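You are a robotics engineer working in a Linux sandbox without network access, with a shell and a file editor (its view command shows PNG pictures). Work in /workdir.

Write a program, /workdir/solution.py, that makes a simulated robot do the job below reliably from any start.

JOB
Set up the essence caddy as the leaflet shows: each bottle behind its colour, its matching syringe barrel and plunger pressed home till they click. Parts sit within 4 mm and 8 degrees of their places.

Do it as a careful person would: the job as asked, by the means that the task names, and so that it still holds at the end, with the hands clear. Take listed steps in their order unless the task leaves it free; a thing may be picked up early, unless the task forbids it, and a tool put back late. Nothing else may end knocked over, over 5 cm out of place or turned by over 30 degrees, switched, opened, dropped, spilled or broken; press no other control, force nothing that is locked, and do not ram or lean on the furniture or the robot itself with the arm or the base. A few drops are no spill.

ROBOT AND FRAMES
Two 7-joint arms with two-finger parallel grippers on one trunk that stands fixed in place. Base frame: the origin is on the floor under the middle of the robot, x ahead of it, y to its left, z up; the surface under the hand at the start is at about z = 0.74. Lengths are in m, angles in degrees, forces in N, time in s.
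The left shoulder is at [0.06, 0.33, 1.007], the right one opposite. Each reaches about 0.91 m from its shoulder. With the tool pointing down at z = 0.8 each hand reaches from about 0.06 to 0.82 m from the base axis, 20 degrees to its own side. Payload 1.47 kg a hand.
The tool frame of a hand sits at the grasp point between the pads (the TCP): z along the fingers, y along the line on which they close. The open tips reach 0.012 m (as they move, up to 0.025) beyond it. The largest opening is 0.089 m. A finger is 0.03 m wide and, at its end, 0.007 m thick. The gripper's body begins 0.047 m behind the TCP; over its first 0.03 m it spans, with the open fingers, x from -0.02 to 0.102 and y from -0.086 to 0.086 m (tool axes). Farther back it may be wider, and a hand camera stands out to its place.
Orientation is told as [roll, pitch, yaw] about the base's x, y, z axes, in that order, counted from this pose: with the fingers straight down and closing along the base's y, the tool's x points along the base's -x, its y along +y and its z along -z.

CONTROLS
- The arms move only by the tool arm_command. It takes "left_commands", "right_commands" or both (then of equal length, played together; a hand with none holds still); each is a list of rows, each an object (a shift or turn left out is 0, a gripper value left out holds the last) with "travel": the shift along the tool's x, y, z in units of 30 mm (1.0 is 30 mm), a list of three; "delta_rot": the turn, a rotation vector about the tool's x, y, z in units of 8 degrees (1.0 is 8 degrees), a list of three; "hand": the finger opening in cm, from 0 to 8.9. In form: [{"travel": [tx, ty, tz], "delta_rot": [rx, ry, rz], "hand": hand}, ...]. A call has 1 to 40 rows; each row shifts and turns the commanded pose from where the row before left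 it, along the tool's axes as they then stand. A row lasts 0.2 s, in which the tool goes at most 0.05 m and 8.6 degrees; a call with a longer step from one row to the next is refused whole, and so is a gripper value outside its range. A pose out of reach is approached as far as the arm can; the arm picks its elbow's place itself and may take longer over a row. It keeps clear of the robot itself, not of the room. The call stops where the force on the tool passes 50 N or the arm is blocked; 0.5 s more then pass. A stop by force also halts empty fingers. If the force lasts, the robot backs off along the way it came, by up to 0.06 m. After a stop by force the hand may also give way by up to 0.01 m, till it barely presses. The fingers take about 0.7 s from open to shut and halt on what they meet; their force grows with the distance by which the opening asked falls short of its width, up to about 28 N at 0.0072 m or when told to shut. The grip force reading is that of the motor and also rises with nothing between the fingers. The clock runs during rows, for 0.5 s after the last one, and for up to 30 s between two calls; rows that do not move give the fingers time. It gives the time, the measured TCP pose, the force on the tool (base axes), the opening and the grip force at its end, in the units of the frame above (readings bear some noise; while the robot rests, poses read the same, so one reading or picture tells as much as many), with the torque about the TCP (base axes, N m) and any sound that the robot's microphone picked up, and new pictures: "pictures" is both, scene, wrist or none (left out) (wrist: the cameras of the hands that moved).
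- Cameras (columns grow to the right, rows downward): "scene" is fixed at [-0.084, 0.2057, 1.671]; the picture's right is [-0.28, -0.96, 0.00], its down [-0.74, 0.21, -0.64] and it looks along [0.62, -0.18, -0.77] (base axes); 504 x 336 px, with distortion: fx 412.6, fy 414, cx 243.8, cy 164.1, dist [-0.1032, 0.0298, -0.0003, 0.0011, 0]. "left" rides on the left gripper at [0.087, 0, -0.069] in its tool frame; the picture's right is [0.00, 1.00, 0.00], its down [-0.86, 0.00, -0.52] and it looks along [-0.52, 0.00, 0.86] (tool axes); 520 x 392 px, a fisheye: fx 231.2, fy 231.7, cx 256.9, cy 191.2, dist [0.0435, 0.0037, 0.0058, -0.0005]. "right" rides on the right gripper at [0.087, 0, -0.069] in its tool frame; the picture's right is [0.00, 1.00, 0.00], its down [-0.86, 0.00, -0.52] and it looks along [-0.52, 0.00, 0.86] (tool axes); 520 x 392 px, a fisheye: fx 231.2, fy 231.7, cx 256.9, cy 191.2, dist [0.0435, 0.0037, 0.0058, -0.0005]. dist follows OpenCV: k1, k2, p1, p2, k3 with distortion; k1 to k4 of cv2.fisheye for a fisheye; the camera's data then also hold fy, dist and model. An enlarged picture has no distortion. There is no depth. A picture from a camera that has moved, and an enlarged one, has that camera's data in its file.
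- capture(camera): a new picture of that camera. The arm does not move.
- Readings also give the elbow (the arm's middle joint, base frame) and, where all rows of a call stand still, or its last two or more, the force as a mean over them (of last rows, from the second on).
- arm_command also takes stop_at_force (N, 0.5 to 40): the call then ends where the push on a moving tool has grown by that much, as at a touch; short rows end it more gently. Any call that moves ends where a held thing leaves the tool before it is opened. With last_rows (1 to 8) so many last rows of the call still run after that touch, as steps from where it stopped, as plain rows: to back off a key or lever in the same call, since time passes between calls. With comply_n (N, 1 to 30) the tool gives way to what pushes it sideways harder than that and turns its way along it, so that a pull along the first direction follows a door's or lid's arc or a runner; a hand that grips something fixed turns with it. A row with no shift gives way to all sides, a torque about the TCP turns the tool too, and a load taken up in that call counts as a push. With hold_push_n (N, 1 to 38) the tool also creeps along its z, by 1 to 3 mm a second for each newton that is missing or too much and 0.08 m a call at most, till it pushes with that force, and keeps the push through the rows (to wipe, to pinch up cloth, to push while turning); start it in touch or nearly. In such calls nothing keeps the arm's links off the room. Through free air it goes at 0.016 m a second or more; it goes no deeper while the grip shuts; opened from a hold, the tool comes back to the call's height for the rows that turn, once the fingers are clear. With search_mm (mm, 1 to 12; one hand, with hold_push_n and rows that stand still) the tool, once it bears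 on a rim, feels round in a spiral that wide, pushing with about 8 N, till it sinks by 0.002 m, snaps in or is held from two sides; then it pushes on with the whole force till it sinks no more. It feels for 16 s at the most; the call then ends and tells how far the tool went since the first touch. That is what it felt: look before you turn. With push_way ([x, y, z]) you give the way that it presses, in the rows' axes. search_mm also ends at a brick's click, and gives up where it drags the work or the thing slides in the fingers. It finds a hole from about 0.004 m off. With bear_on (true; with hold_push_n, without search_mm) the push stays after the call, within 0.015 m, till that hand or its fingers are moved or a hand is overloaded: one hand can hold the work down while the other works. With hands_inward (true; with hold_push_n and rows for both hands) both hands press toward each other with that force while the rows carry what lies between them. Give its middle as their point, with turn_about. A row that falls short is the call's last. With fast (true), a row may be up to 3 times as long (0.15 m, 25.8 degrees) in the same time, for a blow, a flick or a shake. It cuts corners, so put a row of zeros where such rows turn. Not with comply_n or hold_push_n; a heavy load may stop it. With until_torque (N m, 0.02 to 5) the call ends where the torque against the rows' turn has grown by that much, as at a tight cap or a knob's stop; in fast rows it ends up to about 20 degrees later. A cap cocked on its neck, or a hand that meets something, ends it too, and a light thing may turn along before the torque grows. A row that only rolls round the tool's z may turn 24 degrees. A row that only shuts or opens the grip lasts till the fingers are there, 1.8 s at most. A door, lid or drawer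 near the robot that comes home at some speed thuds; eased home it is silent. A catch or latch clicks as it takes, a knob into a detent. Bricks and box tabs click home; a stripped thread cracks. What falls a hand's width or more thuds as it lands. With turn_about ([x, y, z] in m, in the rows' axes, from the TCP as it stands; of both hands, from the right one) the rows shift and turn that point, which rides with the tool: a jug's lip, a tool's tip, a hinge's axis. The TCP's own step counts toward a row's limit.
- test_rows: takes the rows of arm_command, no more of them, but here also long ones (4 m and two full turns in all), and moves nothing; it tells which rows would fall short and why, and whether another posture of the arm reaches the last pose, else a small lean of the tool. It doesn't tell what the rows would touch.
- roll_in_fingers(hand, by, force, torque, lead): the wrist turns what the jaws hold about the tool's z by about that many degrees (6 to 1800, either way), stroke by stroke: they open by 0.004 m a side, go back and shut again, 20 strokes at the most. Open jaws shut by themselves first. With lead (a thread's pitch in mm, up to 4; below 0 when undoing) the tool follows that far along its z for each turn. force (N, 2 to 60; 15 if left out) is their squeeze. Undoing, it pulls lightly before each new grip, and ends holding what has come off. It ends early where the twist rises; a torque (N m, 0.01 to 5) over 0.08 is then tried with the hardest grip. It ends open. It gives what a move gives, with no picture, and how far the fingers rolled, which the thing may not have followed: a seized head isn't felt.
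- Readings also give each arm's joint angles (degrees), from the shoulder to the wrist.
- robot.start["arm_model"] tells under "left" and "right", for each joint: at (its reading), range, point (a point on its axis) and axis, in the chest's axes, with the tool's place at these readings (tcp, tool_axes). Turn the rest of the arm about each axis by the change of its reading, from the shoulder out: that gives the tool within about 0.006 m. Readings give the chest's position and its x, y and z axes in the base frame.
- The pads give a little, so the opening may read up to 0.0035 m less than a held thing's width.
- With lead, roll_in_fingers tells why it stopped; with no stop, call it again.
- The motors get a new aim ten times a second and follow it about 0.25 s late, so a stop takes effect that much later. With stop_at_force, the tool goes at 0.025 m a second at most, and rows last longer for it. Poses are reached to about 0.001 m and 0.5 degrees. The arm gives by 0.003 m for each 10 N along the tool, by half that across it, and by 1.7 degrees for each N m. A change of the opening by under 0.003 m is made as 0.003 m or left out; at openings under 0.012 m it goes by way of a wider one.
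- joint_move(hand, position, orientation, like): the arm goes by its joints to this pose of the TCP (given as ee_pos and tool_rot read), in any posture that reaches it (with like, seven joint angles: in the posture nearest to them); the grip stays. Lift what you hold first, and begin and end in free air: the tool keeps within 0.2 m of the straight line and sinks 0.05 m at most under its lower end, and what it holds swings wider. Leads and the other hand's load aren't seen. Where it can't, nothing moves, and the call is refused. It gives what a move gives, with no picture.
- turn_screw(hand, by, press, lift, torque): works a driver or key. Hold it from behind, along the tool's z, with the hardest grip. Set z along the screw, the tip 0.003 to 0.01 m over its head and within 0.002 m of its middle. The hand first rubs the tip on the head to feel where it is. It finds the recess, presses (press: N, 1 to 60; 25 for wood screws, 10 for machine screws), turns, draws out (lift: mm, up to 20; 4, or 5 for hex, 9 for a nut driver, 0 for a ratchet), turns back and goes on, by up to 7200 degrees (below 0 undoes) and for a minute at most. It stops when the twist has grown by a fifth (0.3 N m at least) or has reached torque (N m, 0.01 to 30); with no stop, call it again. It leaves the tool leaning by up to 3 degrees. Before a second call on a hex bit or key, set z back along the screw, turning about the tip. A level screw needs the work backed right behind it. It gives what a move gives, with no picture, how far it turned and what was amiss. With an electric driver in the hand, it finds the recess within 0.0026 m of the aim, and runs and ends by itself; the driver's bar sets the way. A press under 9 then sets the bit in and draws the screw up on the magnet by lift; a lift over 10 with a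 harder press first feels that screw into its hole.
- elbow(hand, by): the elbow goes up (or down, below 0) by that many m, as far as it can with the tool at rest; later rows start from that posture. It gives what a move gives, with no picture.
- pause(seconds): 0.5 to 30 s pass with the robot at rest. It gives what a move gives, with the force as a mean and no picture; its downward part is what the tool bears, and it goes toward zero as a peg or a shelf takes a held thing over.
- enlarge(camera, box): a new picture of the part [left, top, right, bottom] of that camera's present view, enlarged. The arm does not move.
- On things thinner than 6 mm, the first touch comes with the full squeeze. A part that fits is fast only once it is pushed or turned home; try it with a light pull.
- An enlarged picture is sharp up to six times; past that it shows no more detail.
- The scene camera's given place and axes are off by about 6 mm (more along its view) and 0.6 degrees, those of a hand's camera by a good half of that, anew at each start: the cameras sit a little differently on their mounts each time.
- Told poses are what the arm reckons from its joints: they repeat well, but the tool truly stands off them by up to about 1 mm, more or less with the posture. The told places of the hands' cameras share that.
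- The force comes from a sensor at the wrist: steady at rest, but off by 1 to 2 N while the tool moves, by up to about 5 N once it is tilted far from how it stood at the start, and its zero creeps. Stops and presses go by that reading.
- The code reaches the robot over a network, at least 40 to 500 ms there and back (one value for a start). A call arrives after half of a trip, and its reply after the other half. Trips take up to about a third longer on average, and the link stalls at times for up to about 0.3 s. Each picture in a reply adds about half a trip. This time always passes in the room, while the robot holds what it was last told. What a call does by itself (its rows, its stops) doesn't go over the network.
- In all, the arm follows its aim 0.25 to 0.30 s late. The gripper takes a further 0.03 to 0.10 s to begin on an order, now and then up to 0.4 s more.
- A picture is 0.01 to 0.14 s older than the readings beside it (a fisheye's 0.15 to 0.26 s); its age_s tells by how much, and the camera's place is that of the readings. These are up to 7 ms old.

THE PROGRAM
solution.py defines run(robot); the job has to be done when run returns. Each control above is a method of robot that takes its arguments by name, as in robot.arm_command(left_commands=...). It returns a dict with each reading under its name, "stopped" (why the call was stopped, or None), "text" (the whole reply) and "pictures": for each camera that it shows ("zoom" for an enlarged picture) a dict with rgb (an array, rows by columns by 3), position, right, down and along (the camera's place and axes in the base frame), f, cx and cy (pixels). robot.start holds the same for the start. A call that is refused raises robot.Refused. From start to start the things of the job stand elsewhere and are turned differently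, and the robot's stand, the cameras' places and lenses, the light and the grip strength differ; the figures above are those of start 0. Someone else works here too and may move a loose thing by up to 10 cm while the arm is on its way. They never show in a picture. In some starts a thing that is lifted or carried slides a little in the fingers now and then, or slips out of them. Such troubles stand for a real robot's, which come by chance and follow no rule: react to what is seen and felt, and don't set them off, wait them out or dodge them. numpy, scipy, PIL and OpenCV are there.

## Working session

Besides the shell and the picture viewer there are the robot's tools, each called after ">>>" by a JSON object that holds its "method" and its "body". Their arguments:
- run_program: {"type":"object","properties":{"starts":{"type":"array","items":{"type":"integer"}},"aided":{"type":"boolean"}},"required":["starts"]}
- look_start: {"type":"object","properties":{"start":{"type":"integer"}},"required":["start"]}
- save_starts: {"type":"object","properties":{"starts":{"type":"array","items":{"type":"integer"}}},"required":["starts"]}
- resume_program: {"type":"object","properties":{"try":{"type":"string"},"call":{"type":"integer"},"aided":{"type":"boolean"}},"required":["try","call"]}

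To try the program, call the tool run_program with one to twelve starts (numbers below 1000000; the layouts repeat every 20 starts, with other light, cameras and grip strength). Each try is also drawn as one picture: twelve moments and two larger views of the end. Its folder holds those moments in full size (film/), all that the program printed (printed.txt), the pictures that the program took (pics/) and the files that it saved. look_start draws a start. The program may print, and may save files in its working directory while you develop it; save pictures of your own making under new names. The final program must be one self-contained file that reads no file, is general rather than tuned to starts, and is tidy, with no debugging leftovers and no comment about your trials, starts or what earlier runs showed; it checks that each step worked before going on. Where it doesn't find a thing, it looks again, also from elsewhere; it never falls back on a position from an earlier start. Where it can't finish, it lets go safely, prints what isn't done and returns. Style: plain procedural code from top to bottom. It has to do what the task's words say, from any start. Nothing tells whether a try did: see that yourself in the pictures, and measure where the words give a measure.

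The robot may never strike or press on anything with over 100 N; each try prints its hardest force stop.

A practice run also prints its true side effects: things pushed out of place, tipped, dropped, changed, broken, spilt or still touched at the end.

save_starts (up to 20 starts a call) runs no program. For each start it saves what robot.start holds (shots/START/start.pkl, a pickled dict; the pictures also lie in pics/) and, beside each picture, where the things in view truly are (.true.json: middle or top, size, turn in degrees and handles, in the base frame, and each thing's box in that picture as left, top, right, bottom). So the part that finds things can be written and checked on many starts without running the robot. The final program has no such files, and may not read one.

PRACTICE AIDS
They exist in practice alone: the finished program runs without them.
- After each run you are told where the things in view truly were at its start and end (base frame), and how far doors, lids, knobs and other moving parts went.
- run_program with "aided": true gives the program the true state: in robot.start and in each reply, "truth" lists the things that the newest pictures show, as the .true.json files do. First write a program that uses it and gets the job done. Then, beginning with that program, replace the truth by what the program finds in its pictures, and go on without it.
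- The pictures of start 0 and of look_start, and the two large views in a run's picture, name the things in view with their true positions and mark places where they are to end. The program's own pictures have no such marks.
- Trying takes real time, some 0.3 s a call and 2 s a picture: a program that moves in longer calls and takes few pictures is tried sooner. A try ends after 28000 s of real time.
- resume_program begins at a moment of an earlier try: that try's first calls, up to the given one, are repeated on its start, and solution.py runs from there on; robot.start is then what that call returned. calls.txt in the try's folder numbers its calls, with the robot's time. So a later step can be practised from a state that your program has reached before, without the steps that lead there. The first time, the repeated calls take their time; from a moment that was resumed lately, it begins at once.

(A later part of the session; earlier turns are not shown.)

View /workdir/a.png

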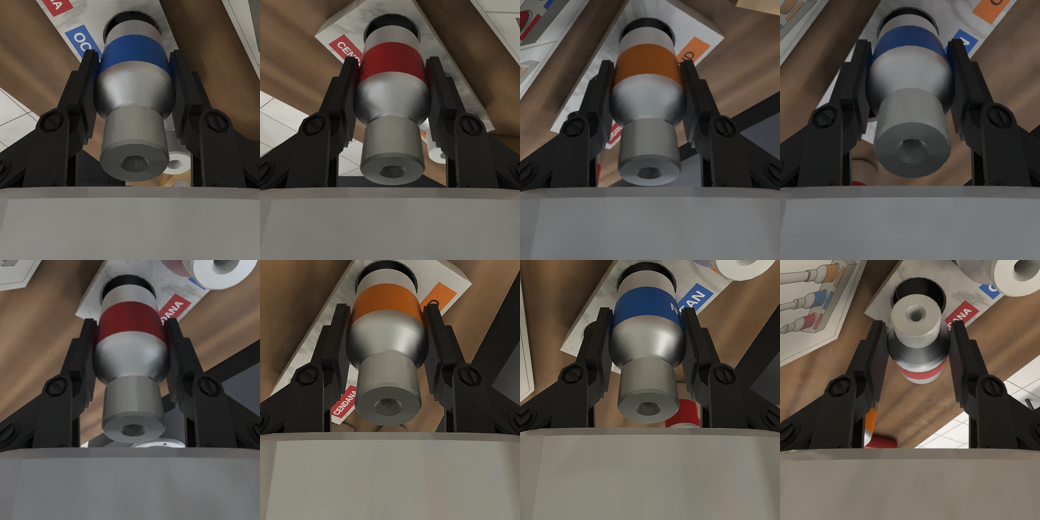

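```bash
cd /workdir; wc -l src.py devtail.py; sed -n 1,330p src.py
```

```text
 1130 src.py
   71 devtail.py
 1201 total
"""Sets up the essence caddy: bottles into their wells, then the barrels, then the plungers."""
from contextlib import suppress
from itertools import permutations

import cv2
import numpy as np
from scipy.optimize import least_squares
from scipy.sparse.csgraph import dijkstra
from scipy.spatial.transform import Rotation

# ---- The kit (m). A part is (kind, colour); where it is, is told by the middle of its top and its axis.
UP = np.array([0.0, 0.0, 1.0])
TABLE = 0.74
COLOURS = ("orange", "blue", "red")
PARTS = [(kind, colour) for kind in ("bottle", "barrel", "plunger") for colour in COLOURS]
CADDY_TOP = TABLE + 0.030
CADDY_HALF = (0.1135, 0.0445)
BLOCK_TOP = TABLE + 0.040
BLOCK_HALF = (0.067, 0.047)
LABEL_HALF = (0.0277, 0.0092)
LABEL_Y, WELL_Y, WELL_RADIUS = -0.030, 0.011, 0.0226
SLOT_X = {"red": -0.072, "blue": 0.0, "orange": 0.072}
BODY_RADIUS = 0.0225
TOP_RADIUS = {"bottle": {"red": 0.0135, "blue": 0.0135, "orange": 0.0135},
              "barrel": {"red": 0.012, "blue": 0.0135, "orange": 0.0159},
              "plunger": {"red": 0.009, "blue": 0.0105, "orange": 0.0129}}
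LENGTH = {"bottle": {"red": 0.088, "blue": 0.088, "orange": 0.088},
          "barrel": {"red": 0.072, "blue": 0.088, "orange": 0.100},
          "plunger": {"red": 0.078, "blue": 0.094, "orange": 0.106}}
BORE = {"red": 0.006, "blue": 0.0075, "orange": 0.0099}
STORED_FOOT = {"bottle": TABLE, "barrel": TABLE + 0.006, "plunger": TABLE + 0.006}
HOME_FOOT = {"bottle": TABLE + 0.008, "barrel": TABLE + 0.086, "plunger": TABLE + 0.099}

# ---- The robot. A hand's angles are (heading, lean, tilt) in degrees; at 0, 0, 0 the fingers
# point down with the camera on the far side, and a tilt swings the fingers away from the robot.
SIDE = {"left": 1, "right": -1}
HAND_FOR = {"bottle": "left", "barrel": "right", "plunger": "right"}
CAMERA_AT = np.array([0.087, 0.0, -0.0695])
CAMERA_AXES = np.array([[0, 1, 0], [-0.8564, 0, -0.5163], [-0.5163, 0, 0.8564]]).T
FINGER_TIP = 0.025
HIGH = 1.08
# A hold is the point of a part between the pads: (depth under the part's top, distance beyond the TCP).
PLAIN_HOLD = {"bottle": (0.038, 0.004), "barrel": (0.0, 0.004), "plunger": (0.0, 0.004)}
BEST_TILT = {"bottle": 0, "barrel": 15, "plunger": 15}
# Where to feel for a mouth, in steps ahead of and beside the hand.
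TRIALS = sorted(((ahead, aside, 0) for ahead in range(-3, 4) for aside in (-1, 0, 1)), key=lambda t: np.hypot(t[0], 2.5 * t[1]))[:17]

known = {}


def ramp(x, low, high):
    return np.clip((x - low) / (high - low), 0, 1)


def unit(v):
    return v / (np.linalg.norm(v, axis=-1, keepdims=True) + 1e-12)


def turn(yaw):
    return Rotation.from_euler("z", yaw).as_matrix()


def size(part):
    kind, colour = part
    return TOP_RADIUS[kind][colour], LENGTH[kind][colour]


def girth(part):
    return 2 * (BODY_RADIUS if part[0] == "bottle" else size(part)[0])


def stretches(part):
    """A part's outline from its top down: (map, the map's step at the outline, from depth, to depth, radius)."""
    (kind, colour), (radius, length), bore = part, size(part), BORE[part[1]]
    if kind == "bottle":
        return [("light", 0.6, 0, 0.016, radius), (colour, 0.8, 0.035, 0.062, BODY_RADIUS),
                ("plain", 0.6, 0.062, length, BODY_RADIUS)]
    if kind == "barrel":
        return [(colour, 0.8, 0, 0.0025, radius), (colour, 0.8, 0.0025, 0.025, bore + 0.001),
                ("light", 0.5, 0.025, length - 0.009, bore + 0.001)]
    return [(colour, 0.8, 0, 0.0025, radius), (colour, 0.8, 0.0025, length - 0.008, bore - 0.0015),
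            ("light", -0.5, length - 0.008, length, bore - 0.0005)]


def width_at(part, hold):
    return 2 * stretches(part)[1 if hold[0] else 0][-1]


def opening_for(part, hold):
    return width_at(part, hold) + (0.014 if hold == PLAIN_HOLD[part[0]] else 0.010)


def upright(axis):
    return axis[2] > 0.999


def part_under(part):
    return {"barrel": "bottle", "plunger": "barrel"}.get(part[0]), part[1]


def gap_to(points, part, top, axis):
    """How far points are outside a part."""
    along = (points - top) @ axis
    aside = np.linalg.norm(points - top - along[:, None] * axis, axis=1) - girth(part) / 2
    return np.max([aside, along, -along - size(part)[1]], axis=0)


def circle(count):
    angles = np.arange(count) * 2 * np.pi / count
    return np.c_[np.cos(angles), np.sin(angles), np.zeros(count)]


def caddy_point(x, y, z):
    caddy = known["caddy"]
    return turn(caddy[2]) @ [x, y, z] + [*caddy[:2], 0]


def caddy_corners():
    return [caddy_point(x * CADDY_HALF[0], y * CADDY_HALF[1], CADDY_TOP) for x in (-1, 1) for y in (-1, 1)]


def caddy_ways():
    """The level directions along the caddy to the robot's left, and across it toward the leaflet."""
    across = turn(known["caddy"][2])[:, 1]
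    away = across * np.sign(across[:2] @ known["caddy"][:2])
    return np.cross(UP, away), away


def home_top(part):
    return caddy_point(SLOT_X[part[1]], WELL_Y, HOME_FOOT[part[0]] + size(part)[1])


# ---------------------------------------------------------------- moving

def tool_axes(angles):
    heading, lean, tilt = angles
    return Rotation.from_euler("ZXY", [heading, lean, -tilt], degrees=True).as_matrix() * [1, -1, -1]


def tool_pose(hand):
    reply = known["reply"]
    axes = Rotation.from_euler("xyz", reply[hand + "_tool_rot"], degrees=True).as_matrix() * [-1, 1, -1]
    return np.array(reply[hand + "_ee_pos"]), axes


def angles_of(axes, heading_near):
    heading, lean, tilt = Rotation.from_matrix(axes * [1, -1, -1]).as_euler("ZXY", degrees=True)
    return np.array([heading_near + (heading - heading_near + 180) % 360 - 180, lean, -tilt])


def hand_angles(hand):
    known["heading"][hand] = (angles := angles_of(tool_pose(hand)[1], known["heading"][hand]))[0]
    return angles


def play(robot, hand, rows, touch=None):
    """Plays rows on one arm, with `touch` (N) only till it meets something; tells whether all of them ran."""
    options = {"stop_at_force": touch} if touch else {}
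    for first in range(0, len(rows), 40):
        reply = known["reply"] = robot.arm_command(**{hand + "_commands": rows[first:first + 40]}, **options)
        known["clicked"] |= "snap" in str(reply.get("heard"))
        if reply["stopped"]:
            return False
    return True


def go(robot, hand, place, angles, within=0.0007, touch=None):
    """Moves in a straight line, feeling its way if the hand lies oddly, and corrects what is left; tells whether it got there."""
    if any(abs(lean) > 5 or not -5 < tilt < 65 for _, lean, tilt in (hand_angles(hand), angles)):
        touch = touch or 15
    for _ in range(3):
        here, axes = tool_pose(hand)
        start = hand_angles(hand)
        way, swing = place - here, np.array(angles) - start
        if np.linalg.norm(way) < within and np.abs(swing).max() < 700 * within:
            return True
        count = int(max(np.linalg.norm(way) / (0.01 if touch else 0.04), np.abs(swing).sum() / 8, 1)) + 1
        rows = []
        for i in range(1, count + 1):
            after = tool_axes(start + swing * i / count)
            rows.append({"travel": (axes.T @ way / count / 0.03).tolist(),
                         "delta_rot": (Rotation.from_matrix(axes.T @ after).as_rotvec(degrees=True) / 8).tolist()})
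            axes = after
        done = play(robot, hand, rows + [{}], touch)
        known["heading"][hand] = angles[0] if done else start[0] + swing[0] / 2
        if not done:
            return False
    return np.linalg.norm(place - tool_pose(hand)[0]) < within + 0.002


def slide(robot, hand, legs, touch=None):
    """Shifts the hand by (way, step) legs from where it was last sent; tells whether it went all the way."""
    axes = tool_pose(hand)[1]
    rows = []
    for way, step in legs:
        count = int(np.linalg.norm(way) / step) + 1
        rows += [{"travel": (axes.T @ way / count / 0.03).tolist()}] * count
    return play(robot, hand, rows + [{}], touch)


def set_fingers(robot, hand, opening):
    known["opening"] = max(opening, 0)
    play(robot, hand, [{"hand": 100 * known["opening"]}, {}])


def safe_level(start, end, hang):
    """The height at which the hand, with so much hanging under it, clears all that stands along the way."""
    way = (end - start)[:2]
    level = TABLE + 0.115
    for top, _ in known["parts"].values():
        along = np.clip((top - start)[:2] @ way / (way @ way + 1e-9), 0, 1)
        if np.linalg.norm((top - start)[:2] - along * way) < 0.11:
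            level = max(level, top[2])
    return level + hang + 0.015


def travel(robot, hand, place, angles, hang=0.03):
    """Up, across and, feeling its way, down."""
    here, axes = tool_pose(hand)
    lowest = min((hand_outline(0.089) @ turned[2]).min() for turned in (axes, tool_axes(angles)))
    level = safe_level(here, place, max(hang, -lowest))
    if here[2] < level - 0.005 and not go(robot, hand, np.r_[here[:2], level], hand_angles(hand), 0.01):
        return False
    if place[2] < level - 0.005:
        return go(robot, hand, np.r_[place[:2], level], angles, 0.01) and go(robot, hand, place, angles, 0.004, touch=8)
    return go(robot, hand, place, angles, 0.004)


def wrist_flipped(hand):
    return known["reply"][hand + "_joint angles"][5] < 0


def park(robot, hand):
    """Takes the hand aside and opens it, with the arm in its usual posture."""
    place = np.array([0.34, 0.52 * SIDE[hand], HIGH])
    travel(robot, hand, place, (0, 0, 10))
    set_fingers(robot, hand, 0.089)
    if wrist_flipped(hand):
        with suppress(robot.Refused):
            known["reply"] = robot.joint_move(hand=hand, position=place.tolist(), orientation=[0, 10, 180], like=[0, 0, 0, 130, 0, 45, 0])
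            known["heading"][hand] = 0
            note("unflipped", hand_angles(hand), known["reply"][hand + "_joint angles"])  # DEV


def way_round(start, end, others):
    """The cost and the corners of a level way for a bottle, round the others and over the table; or (1, None)."""
    left, away = caddy_ways()
    posts = others + [caddy_point(0, 0, 0) + x * left + 0.12 * away for x in np.linspace(-0.2, 0.2, 9)]
    nodes = np.vstack([start, end] + [post + 0.073 * circle(12) for post in posts])[:, :2]
    legs = nodes[None] - nodes[:, None]
    table = np.array([start, *others, *caddy_corners()])[:, :2] @ circle(24)[:, :2].T
    outside = ramp((nodes @ circle(24)[:, :2].T - table.max(axis=0)).max(axis=1), 0.02, 0.04)
    costs = np.linalg.norm(legs, axis=-1) + 0.005 + 0.3 * (outside + outside[:, None])
    for post in posts:
        offsets = post[:2] - nodes[:, None]
        along = np.clip((offsets * legs).sum(axis=-1) / ((legs ** 2).sum(axis=-1) + 1e-12), 0, 1)
        room = min(0.068, np.linalg.norm(offsets[:2], axis=-1).min() - 0.003)
        costs[np.linalg.norm(offsets - along[..., None] * legs, axis=-1) < room] = 0
    total, following = dijkstra(costs, indices=1, return_predecessors=True)
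    if total[0] > 1:
        return 1, None
    corners = [following[0]]
    while corners[-1] != 1:
        corners.append(following[corners[-1]])
    return total[0], [np.r_[nodes[corner], end[2]] for corner in corners]


def cost_of_order(bottles):
    """What the ways to the wells cost in all, when the bottles go in that order."""
    tops, total = dict(known["seen"]), 0
    for part in bottles:
        total += way_round(tops.pop(part), home_top(part), list(tops.values()))[0]
        tops[part] = home_top(part)
    return total


# ---------------------------------------------------------------- choosing how to hold the hand

def shoulder(hand):
    return np.array([0.06, 0.33 * SIDE[hand], 1.007])


def bearing(hand, place):
    way = place[:2] - shoulder(hand)[:2]
    return np.degrees(np.arctan2(way[1], way[0]))


def reach_slack(hand, place, axes):
    """How far the wrist stays from being stretched out or folded up, and the hand from where the other one parks."""
    flange = place - 0.247 * axes[:, 2] - shoulder(hand)
    wrist = flange - 0.076 * unit(flange - (flange @ axes[:, 2]) * axes[:, 2])
    return min(0.645 - np.linalg.norm(wrist), np.linalg.norm(wrist) - 0.18, np.linalg.norm(wrist[:2]) - 0.14, 0.3 + SIDE[hand] * place[1])


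def hand_outline(opening):
    """Points on the outside of the fingers, knuckles, camera, body and wrist, in the tool frame."""
    fingers = [(x, side * (opening / 2 + out), z) for x in (-0.015, 0, 0.015) for side in (-1, 1)
               for out, z in ((0.007, 0.025), (0.014, 0.008), (0.026, -0.02), (0.036, -0.035), (0.045, -0.05))]
    camera = [(x, y, -0.047) for x in np.linspace(-0.02, 0.102, 7) for y in (-0.035, -0.018, 0, 0.018, 0.035)]
    body = [(-0.045, y, z) for y in (-0.03, 0, 0.03) for z in (-0.08, -0.11, -0.14)]
    wrist = [(-0.055, y, z) for y in (-0.04, 0, 0.04) for z in (-0.18, -0.22, -0.26)]
    return np.array(fingers + camera + body + wrist)


def crowding(place, axes, opening, ignored):
    """A cost that grows as the hand comes near things; 100 or more where it would touch one."""
    points = place + hand_outline(opening) @ axes.T
    offsets = points - caddy_point(0, 0, TABLE)
    on_caddy = np.abs(offsets @ turn(known["caddy"][2]))
    on_block = np.abs((points - [*known["block"][:2], TABLE]) @ turn(known["block"][2]))
    gaps = [offsets[:, 2], (on_caddy - [*CADDY_HALF, CADDY_TOP - TABLE]).max(axis=1),
            (on_block - [*BLOCK_HALF, BLOCK_TOP - TABLE]).max(axis=1)]
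    gaps += [gap_to(points, part, *pose) for part, pose in known["parts"].items() if part not in ignored]
    gaps = np.min(gaps, axis=1)
    leaflet = np.maximum(0.075 + 0.7 * offsets[:, 2] - offsets @ caddy_ways()[1], on_caddy[:, 0] - 0.26).min()
    near, touching = np.maximum(0.016 - gaps, 0) / 0.005, np.maximum(0.0025 - gaps, 0) / 0.0025
    return (near ** 2 + 100 * touching).sum() + 4 * ramp(-leaflet, -0.055, -0.005) + 60 * ramp(-leaflet, 0, 0.12)


def grip_place(top, axis, hold, axes):
    """Where the hand stands, turned like that, to hold a part."""
    return top - hold[0] * axis - hold[1] * axes[:, 2]


def under_camera(top, axes, height):
    """Where the hand stands, at that height, when its camera is right above a place."""
    back = max((axes @ CAMERA_AT) @ (out := unit(axes[:, 0] * [1, 1, 0])), 0.04)
    return np.r_[(top - back * out)[:2], height]
```

```bash
cd /workdir; sed -n 330,740p src.py
```

```text
def best_angles(part, top, axis, hold, tilt, opening, high, ignored):
    """The cheapest (cost, hand angles) for holding a part at a place, with that tilt against the part's axis."""
    hand, options = HAND_FOR[part[0]], [(np.inf, ())]
    ahead, leaning = bearing(hand, top), Rotation.align_vectors([axis], [UP])[0].as_matrix()
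    for spin in np.degrees(np.arctan2(axis[1], axis[0])) + np.arange(0, 360, 10):
        axes = leaning @ tool_axes((spin, 0, tilt))
        if abs(axes[2, 1]) > 0.55:
            continue
        angles = angles_of(axes, ahead)
        if abs(angles[0] - ahead) > (135 if upright(axis) else 150) or not -45 < angles[2] < 95:
            continue
        place = grip_place(top, axis, hold, axes)
        spots = [place, np.r_[place[:2], high]] + ([under_camera(top, axes, high)] if upright(axis) else [])
        slack = min(reach_slack(hand, spot, axes) for spot in spots)
        awkward = (((angles - [ahead, 0, BEST_TILT[part[0]]]) / [60, 10, 14]) ** 2).sum()
        strain = (max(0.04 - slack, 0) / 0.015) ** 2 + 100 * (slack < 0)
        options.append((awkward + strain + crowding(place, axes, opening, ignored), tuple(angles)))
    return min(options)


def best_put(part, hold, tilt, high):
    goal, slot = home_top(part), [other for other in known["parts"] if other[1] == part[1]]
    ignored = [other for other in slot if other == part or other in known["placed"]]
    return best_angles(part, goal, UP, hold, tilt, girth(part) + 0.014, max(high, goal[2] + 0.07), ignored)


def other_holds(part, axis):
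    """The (hold, tilt) pairs for a part that is hard to get at, with its top clear of the palm and its flange of the pads."""
    radius, length = size(part)
    depths = [0.0] * (part[0] != "bottle") + list(np.arange(0.032, length - 0.035, 0.011))
    pairs = []
    for tilt in range(0, 61, 10) if upright(axis) else range(-40, 91, 10):
        sin, cos = abs(np.sin(np.radians(tilt))), np.cos(np.radians(tilt))
        pairs += [((depth, out), tilt) for depth in depths for out in (0.004, 0.012, 0.016, 0.019, 0.022)
                  if depth * cos + radius * sin - out < 0.042
                  and (depth == 0 or part[0] == "bottle" or depth * sin - radius * cos > 0.018)]
    return pairs


def choose_hold(part):
    """The cheapest (cost, hold, hand angles for taking a part, and for putting it in); what was tried before costs more."""
    top, axis = known["parts"][part]
    high = safe_level(top, home_top(part), size(part)[1] - PLAIN_HOLD[part[0]][0])
    plain = [(PLAIN_HOLD[part[0]], tilt) for tilt in range(0, 61, 5) if upright(axis)]
    options = []
    for holds in (plain, other_holds(part, axis)):
        for hold, tilt in holds:
            take_cost, take_angles = best_angles(part, top, axis, hold, tilt, opening_for(part, hold), high, [part])
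            put_cost, put_angles = best_put(part, hold, tilt, high)
            unsure = (hold[1] / 0.004) ** 2 + 40 * (hold[0] == 0 and not upright(axis)) + 10 * known["tried"].count((part, hold, tilt))
            options.append((take_cost + put_cost + unsure, hold, tilt, take_angles, put_angles))
        if options and min(options)[0] < 100:
            break
    cost, hold, tilt, take_angles, put_angles = min(options)
    known["tried"].append((part, hold, tilt))
    note("plan", part, "cost %.1f" % min(options)[0], np.round(hold, 3), np.round(take_angles), np.round(put_angles))  # DEV
    return cost, hold, np.array(take_angles), np.array(put_angles)


# ---------------------------------------------------------------- pictures

def colour_maps(rgb, white):
    """For each pixel: how red, blue, orange and colourless it is (0 to 1), and its log brightness."""
    rgb = cv2.GaussianBlur(rgb.astype(np.float32), (0, 0), 0.7) * (white.mean() / white).astype(np.float32)
    log = np.log(rgb + 5)
    u, v = log[..., 0] - log[..., 1], log[..., 2] - log[..., 1]
    return {"red": ramp(u - np.abs(v - 0.04), 0.2, 0.6),
            "blue": ramp(np.minimum(-u, v), 0.08, 0.32),
            "orange": ramp(u, 0.27, 0.47) * ramp(-v / np.maximum(u, 0.1), 0.35, 0.65),
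            "plain": 1 - ramp(np.hypot(u, v), 0.10, 0.24),
            "light": np.log(rgb.min(axis=2) + 10)}


def seat_camera(view, mount):
    """Places the view's camera from its tool pose and the mount's error (shift, turn)."""
    place, axes = view["tool"]
    view["at"] = place + axes @ (CAMERA_AT + mount[:3])
    view["axes"] = axes @ CAMERA_AXES @ Rotation.from_rotvec(mount[3:]).as_matrix()


def make_view(hand, picture):
    view = {"tool": tool_pose(hand), "fisheye": picture.get("dist"), "middle": (picture["cx"], picture["cy"]),
            "focal": (picture["f"], picture.get("fy", picture["f"])),
            "maps": colour_maps(picture["rgb"], known["white"][hand])}
    seat_camera(view, known["mount"][hand])
    keep(view, hand, picture)  # DEV
    return view


def project(view, points):
    q = (points - view["at"]) @ view["axes"]
    if view["fisheye"] is None:
        scale = 1 / np.maximum(q[..., 2], 1e-6)
    else:
        off = np.maximum(np.hypot(q[..., 0], q[..., 1]), 1e-9)
        angle = np.minimum(np.arctan2(off, q[..., 2]), 1.5)
        scale = angle * (1 + sum(k * angle ** (2 * i + 2) for i, k in enumerate(view["fisheye"]))) / off
    return q[..., :2] * scale[..., None] * view["focal"] + view["middle"]


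def look(robot, hand):
    return make_view(hand, robot.capture(camera=hand)["pictures"][hand])


def look_closely(robot, hand, points, margin):
    """An enlarged picture of some points and so much round them."""
    lens = known["lens"][hand]
    lens["tool"] = tool_pose(hand)
    seat_camera(lens, known["mount"][hand])
    pixels = project(lens, np.array(points))
    rim = lens["focal"][0] * margin / np.linalg.norm(np.array(points) - lens["at"], axis=1, keepdims=True)
    low, high = (pixels - rim).min(axis=0), (pixels + rim).max(axis=0)
    rows, columns = lens["maps"]["light"].shape
    half = np.clip((high - low).max() / 2, 30, rows / 2 - 1)
    middle = np.clip((low + high) / 2, half, np.array([columns, rows]) - 1 - half)
    box = [int(v) for v in (*(middle - half), *(middle + half))]
    return make_view(hand, robot.enlarge(camera=hand, box=box)["pictures"]["zoom"])


def sample(view, name, points):
    """A map's values at rows of points in the room; nan outside the picture."""
    pixels = np.clip(project(view, points), -1e4, 1e4).astype(np.float32)
    return cv2.remap(view["maps"][name], pixels[..., 0], pixels[..., 1], cv2.INTER_LINEAR, borderValue=np.nan)


# ---------------------------------------------------------------- spotting things

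def plane_grid(middle, half, step):
    xs, ys = (np.arange(-h, h + step / 2, step) for h in half)
    return np.stack(np.meshgrid(xs, ys, [0.0], indexing="ij"), axis=-1)[:, :, 0] + middle


def flatten(view, name, grid):
    return np.nan_to_num(sample(view, name, grid))


def ring_mean(image, inner, outer, step):
    cells = int(outer / step) + 1
    radius = np.hypot(*np.mgrid[-cells:cells + 1, -cells:cells + 1]) * step
    kernel = ((radius >= inner) & (radius <= outer)).astype(np.float32)
    return cv2.filter2D(image, -1, kernel / kernel.sum())


def top_score(view, part, grid, step):
    """How much each place of a level grid looks like the top of that part."""
    (kind, colour), radius = part, size(part)[0]
    if kind == "bottle":
        light = flatten(view, "light", grid)
        hole = ramp(ring_mean(light, 0.007, 0.011, step) - ring_mean(light, 0, 0.003, step), 0, 1.0)
        plain = flatten(view, "plain", grid)
        white = ring_mean(plain * ramp(light, 4.0, 4.5), 0.007, 0.013, step)
        return np.sqrt(hole) * white ** 2 * ring_mean(plain, 0, 0.007, step)
    tint = flatten(view, colour, grid)
    alone = 1 - ring_mean(tint, radius + 0.002, radius + 0.005, step)
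    if kind == "barrel":
        hollow = 1 - ring_mean(tint, 0, BORE[colour] - 0.002, step)
        return ring_mean(tint, BORE[colour] + 0.001, radius - 0.001, step) ** 2 * alone * hollow
    return ring_mean(tint, 0, radius - 0.001, step) ** 2 * ring_mean(tint, 0, 0.004, step) * alone ** 2


def band_score(views, caps, colour, grid):
    """How much of that colour shows where a bottle's band would be, in the views that see its side."""
    total, weights = 0, 0.05
    for view, cap in zip(views, caps):
        sight = unit(view["at"] - grid) * [1, 1, 0]
        toward = unit(sight)
        across = np.cross(UP, toward)
        middle = grid - 0.05 * UP
        band = np.mean([flatten(view, colour, middle + BODY_RADIUS * (np.cos(a) * toward + np.sin(a) * across))
                        for a in (-0.7, 0, 0.7)], axis=0)
        paper = np.minimum(*[flatten(view, "plain", middle + side * across) for side in (-0.033, 0.033)])
        weight = cv2.dilate(cap, np.ones((3, 3))) * ramp(np.linalg.norm(sight, axis=-1), 0.15, 0.5)
        total, weights = total + weight * band * (1 - 0.9 * paper), weights + weight
    return total / weights


def agree(scores):
    """What one view alone shows counts a little, what a second confirms counts in full."""
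    ranked = np.sort([cv2.dilate(s.astype(np.float32), np.ones((3, 3))) for s in scores], axis=0)
    return np.sqrt(ranked[-1] * (0.15 * ranked[-1] + 0.85 * ranked[-2])) + 0.05 * np.mean(scores, axis=0)


def spot_standing(views, part, middle):
    """The likeliest tops of a part, if it stands on the table or in the block."""
    step = 0.002
    grid = plane_grid([*middle[:2], STORED_FOOT[part[0]] + size(part)[1]], (0.36, 0.36), step)
    tops = [top_score(view, part, grid, step).clip(0) for view in views]
    offsets = grid - caddy_point(0, 0, 0)
    beside_caddy = (np.abs(offsets @ turn(known["caddy"][2]))[..., :2] > CADDY_HALF).any(axis=-1)
    score = agree(tops) * beside_caddy * (offsets @ caddy_ways()[1] < 0.22)
    if part[0] == "bottle":
        score = score * np.sqrt(band_score(views, tops, part[1], grid))
    found = []
    while len(found) < 3 and score.max() > 0.15:
        found.append(grid[np.unravel_index(score.argmax(), score.shape)])
        note("spot", part, "%.2f" % score.max(), versus(part, found[-1]))  # DEV
        score[np.linalg.norm(grid - found[-1], axis=-1) < 0.025] = 0
    return found


def outline_score(views, part, tops, axes, blur):
    """For rows of tops and axes: how well the part's outline, lying so, shows in the views (0 to 1)."""
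    ring = circle(10) @ turn(np.pi / 10).T
    cos, sin = np.r_[ring[:, 0], [-1, 1] * 5][:, None], np.r_[ring[:, 1], [0] * 10][:, None]
    share = np.r_[ring[:, 1] < 0, np.repeat(np.linspace(0.1, 0.9, 5), 2)][:, None]
    score, tops, axes = 1, tops[:, None], axes[:, None]
    for name, step, first, last, radius in stretches(part):
        depths, gain = first + share * (last - first), 0
        painted = (sin != 0) & (depths > 0.02) & (depths < size(part)[1] - 0.01)
        for view in views:
            sight = unit(view["at"] - tops + (first + last) / 2 * axes)
            facing, across = (sight * axes).sum(axis=-1, keepdims=True), unit(np.cross(axes, sight))
            flip = np.where(painted, -np.sign(facing * sin), 1)
            radial = radius * (cos * across - flip * np.sign(facing) * sin * np.cross(across, axes))
            points = tops - depths * axes + radial
            normals = blur * unit(flip * cos * (np.abs(facing) + 0.01) * across + sin * np.cross(sight, across))
            drop = np.nan_to_num(sample(view, name, points - normals) - sample(view, name, points + normals)) / step
            hidden = np.linalg.norm(radial + depths * (sight / facing.clip(1e-3) - axes), axis=-1) < size(part)[0] - 0.001
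            gain = gain + np.where(hidden & (first > 0), 0.3, drop.clip(-0.3, 1)).mean(axis=1) / len(views)
        score = score * (0.15 + gain.clip(0)) / 1.15
    return score ** (1 / 3)


def guess_poses(views, part, middle, reach, ruled_out, random):
    """Many random (tops, axes) for a part, laid through the places where the views agree on its colour."""
    grid = np.vstack([plane_grid([*middle[:2], height], (reach, reach), reach / 75)
                      for height in np.arange(TABLE + 0.006, TABLE + 0.22, 0.005)])
    seeds = grid.reshape(-1, 3)
    weights = sum(flatten(view, part[1], grid) for view in views).ravel().astype(float) ** 8 + 1e-9
    for other, (top, axis) in ruled_out:
        weights[gap_to(seeds, other, top, axis) < 0.004] = 0
    _, _, first, last, _ = stretches(part)[1]
    axes = unit(random.normal(size=(30000, 3)) * [1, 1, 0.5] + np.outer(random.random(30000) < 0.2, 4 * UP))
    return random.choice(seeds, len(axes), p=weights / weights.sum()) + random.uniform(first, last, (len(axes), 1)) * axes, axes


def spot_fallen(views, part, middle, reach, ruled_out, blurs):
    """The likeliest (score, top, axis) of a part that may lie, lean or stand anyhow: guesses improve by random steps."""
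    random = np.random.default_rng(len(ruled_out))
    tops, axes = guess_poses(views, part, middle, reach, ruled_out, random)
    best = np.argsort(-outline_score(views, part, tops, axes, blurs[0]))[:300]
    for blur in blurs:
        shape = (2, len(best), 3000 // len(best))
        shift, swing = random.normal(size=(*shape, 3)) * [1, 1, 2.5] * random.uniform(0, 1.2 * blur, (*shape, 1))
        shift[:, 0] = swing[:, 0] = 0
        tops, axes = (tops[best, None] + shift).reshape(-1, 3), unit(axes[best, None] + (shift - swing) / size(part)[1]).reshape(-1, 3)
        scores = outline_score(views, part, tops, axes, blur)
        best = scores.reshape(shape[1:]).argmax(axis=1) + np.arange(shape[1]) * shape[2]
        best = best[np.argsort(-scores[best])[:int(0.8 * len(best)) + 1]]
    return scores[best[0]], tops[best[0]], axes[best[0]]


def settle(part, top, axis):
    """Sets a part that all but stands on a floor, or all but lies on the table, exactly so."""
    length = size(part)[1]
    ends = np.array([top, top - length * axis])
    if axis[2] > np.cos(np.radians(7)):
        floors = np.array([TABLE, STORED_FOOT[part[0]], HOME_FOOT["bottle"], CADDY_TOP, BLOCK_TOP, ends[1, 2] + 0.005])
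        nearest = np.abs(floors - ends[1, 2]).argmin()
        return (top if nearest == len(floors) - 1 else np.r_[top[:2], floors[nearest] + length]), UP
    resting = TABLE + np.array([girth(part) / 2, stretches(part)[-1][-1]])
    if np.abs(ends[:, 2] - resting).max() < 0.006:
        ends[:, 2] = resting
    return ends[0], unit(ends[0] - ends[1])


def spot_caddy(view):
    """The caddy's likeliest (x, y, yaw), by its labels and wells, or None."""
    step = 0.004
    grid = plane_grid([0.55, 0.0, CADDY_TOP], (0.42, 0.5), step)
    flat = {name: cv2.blur(flatten(view, name, grid), (3, 3)) for name in view["maps"]}
    best, caddy = 0.03, None
    for yaw in np.radians(np.arange(0, 360, 4)):
        def at(name, x, y):
            return np.roll(flat[name], -np.round(turn(yaw)[:2, :2] @ [x, y] / step).astype(int), axis=(0, 1))
        marble = (at("light", -0.036, WELL_Y) + at("light", 0.036, WELL_Y)) / 2
        score = at("plain", -0.036, WELL_Y) + at("plain", 0.036, WELL_Y)
        for colour, x in SLOT_X.items():
            score = score * (0.1 + sum(at(colour, x + dx, LABEL_Y) for dx in (-0.02, 0, 0.02)) / 3)
            if ("bottle", colour) not in known["placed"]:
                score = score * (0.3 + 0.7 * ramp(marble - at("light", x, WELL_Y), 0.3, 1.1))
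        if score.max() > best:
            best, caddy = score.max(), np.r_[grid[np.unravel_index(score.argmax(), score.shape)][:2], yaw]
    note("spot caddy %.2f" % best, caddy)  # DEV
    return caddy


# ---------------------------------------------------------------- measuring things

def find_edges(view, name, sign, points, normals, reach):
    """Rays (camera axes) to where a map falls most steeply near the points, and which are clear edges."""
    steps = np.linspace(-reach, reach, 41)
    profile = sign * sample(view, name, points[:, None] + steps[:, None] * normals[:, None])
    drop = np.nan_to_num(profile[:, :-4] - profile[:, 4:])
    peak = drop.max(axis=1)
    near = np.abs(np.arange(drop.shape[1]) - drop.argmax(axis=1)[:, None]) <= 4
    weight = np.maximum(drop - peak[:, None] / 2, 0) * near + 1e-9
    offset = weight @ steps[2:-2] / weight.sum(axis=1)
    return (points + offset[:, None] * normals - view["at"]) @ view["axes"], peak > 0.12


def meet_plane(view, rays, point, normal):
    rays = rays @ view["axes"].T
    return view["at"] + rays * (((point - view["at"]) @ normal) / (rays @ normal))[:, None]


def caddy_edges():
    """The edges on the caddy's top, in its own frame: (map, sign, points, normals)."""
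    def rectangle(middle, half, counts):
        pairs = [(np.roll([side * half[axis], t * half[1 - axis]], axis) + middle, np.roll([side, 0], axis))
                 for axis in (0, 1) for side in (-1, 1) for t in np.linspace(-0.85, 0.85, counts[1 - axis])]
        return np.pad(np.array(pairs), ((0, 0), (0, 0), (0, 1))).transpose(1, 0, 2)
    edges = [("light", 1, *rectangle((0, 0), CADDY_HALF, (24, 12)))]
    for colour, x in SLOT_X.items():
        edges.append((colour, 1, *rectangle((x, LABEL_Y), LABEL_HALF, (10, 4))))
        if ("bottle", colour) not in known["placed"]:
            edges.append(("light", -1, [x, WELL_Y, 0] + WELL_RADIUS * circle(24), circle(24)))
    return edges


def fit_caddy(views, caddy, mount, mount_doubt):
    """Fits the caddy's (x, y, yaw) and the camera's mount to the edges; also tells the share that fits."""
    values = np.r_[caddy, mount]
    edges = caddy_edges()
    for reach in (0.008, 0.004, 0.002):
        seen = []
        for view in views:
            seat_camera(view, values[3:])
            for name, sign, points, normals in edges:
                axes = turn(values[2])
                rays, clear = find_edges(view, name, sign, [*values[:2], CADDY_TOP] + points @ axes.T, normals @ axes.T, reach)
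                seen.append((view, rays[clear], points[clear], normals[clear]))

        def misfit(v):
            middle, axes = np.r_[v[:2], CADDY_TOP], turn(v[2])
            for view in views:
                seat_camera(view, v[3:])
            gaps = [(((meet_plane(view, rays, middle, UP) - middle) @ axes - points) * normals).sum(axis=1)
                    for view, rays, points, normals in seen]
            return np.concatenate(gaps) / 0.0003

        def softened(v):
            gaps = misfit(v)
            return np.r_[np.sign(gaps) * np.sqrt(np.log1p(gaps ** 2)), (v[3:] - mount) / mount_doubt / [1, 1, 1, 2, 2, 2]]

        values = least_squares(softened, values, x_scale=1e-3, max_nfev=40).x
    share = (np.abs(misfit(values)) < 2.5).sum() / (len(views) * sum(len(edge[2]) for edge in edges))
    note("caddy", len(views), "share %.2f" % share, versus_caddy(values), np.round(values[3:] * 1000, 1))  # DEV
    return values[:3], values[3:], share


def part_rings(part):
    """The round edges at a part's top: (map, sign, radius, depth on the camera's side, depth on the far side)."""
    kind, colour = part
    if kind == "bottle":
        return [("light", -1, 0.0032, 0.004, 0.004)]
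    return [(colour, 1, size(part)[0], 0.002, 0.0)] + [(colour, -1, BORE[colour], 0.0, 0.002)] * (kind == "barrel")


def fit_top(view, part, top):
    """Fits an upright part's top to its round edges; also tells the share that fits."""
    outward = circle(72)
    for reach in (0.002, 0.001):
        rims, radii = [], []
        for name, sign, radius, near_depth, far_depth in part_rings(part):
            depths = np.where(outward @ (view["at"] - top) > radius, near_depth, far_depth)
            points = top - np.outer(depths, UP) + radius * outward
            rays, clear = find_edges(view, name, sign, points, outward, reach)
            rims += list(meet_plane(view, rays, points, UP)[clear, :2])
            radii += [radius] * clear.sum()
        if len(radii) < 10:
            return top, 0

        def misfit(middle):
            return (np.linalg.norm(np.array(rims) - middle, axis=1) - radii) / 0.00025

        top = np.r_[least_squares(misfit, top[:2], loss="cauchy", x_scale=1e-3).x, top[2]]
    return top, (np.abs(misfit(top[:2])) < 2).sum() / len(outward) / len(part_rings(part))


def spot_top(view, part, guess, slack):
    """The top of an upright part within `slack` of a guess, roughly; None if it isn't there."""
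    step = 0.0005
    grid = plane_grid(guess, [slack + size(part)[0] + 0.005] * 2, step)
    score = top_score(view, part, grid, step) * (np.linalg.norm(grid - guess, axis=-1) < slack)
    note("spot top", part, "score %.2f" % score.max(), versus(part, grid[np.unravel_index(score.argmax(), score.shape)]))  # DEV
    tag(view, "top", part, guess)  # DEV
    return grid[np.unravel_index(score.argmax(), score.shape)] if score.max() > 0.3 else None


def measure_top(robot, hand, part, guess, slack=0.015):
    """The top of an upright part near a guess, from a close look straight down; None if it isn't there."""
    view = look_closely(robot, hand, [guess], slack + size(part)[0] + 0.006)
    top = spot_top(view, part, guess, slack)
    if top is None:
        return None
    top, share = fit_top(view, part, top)
    note("top", part, "share %.2f" % share, versus(part, top))  # DEV
    return top if share > 0.5 else None


# ---------------------------------------------------------------- finding things

def view_from_above(robot, hand, place, height, off=0):
    """Brings the camera above a place, or as near as it gets, with the hand turned about `off` from the arm's line."""
    options = []
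    for tilt in range(0, 51, 10):
        for swing in range(-120, 121, 15):
            angles = (bearing(hand, place) + swing, 0, tilt)
            axes = tool_axes(angles)
```

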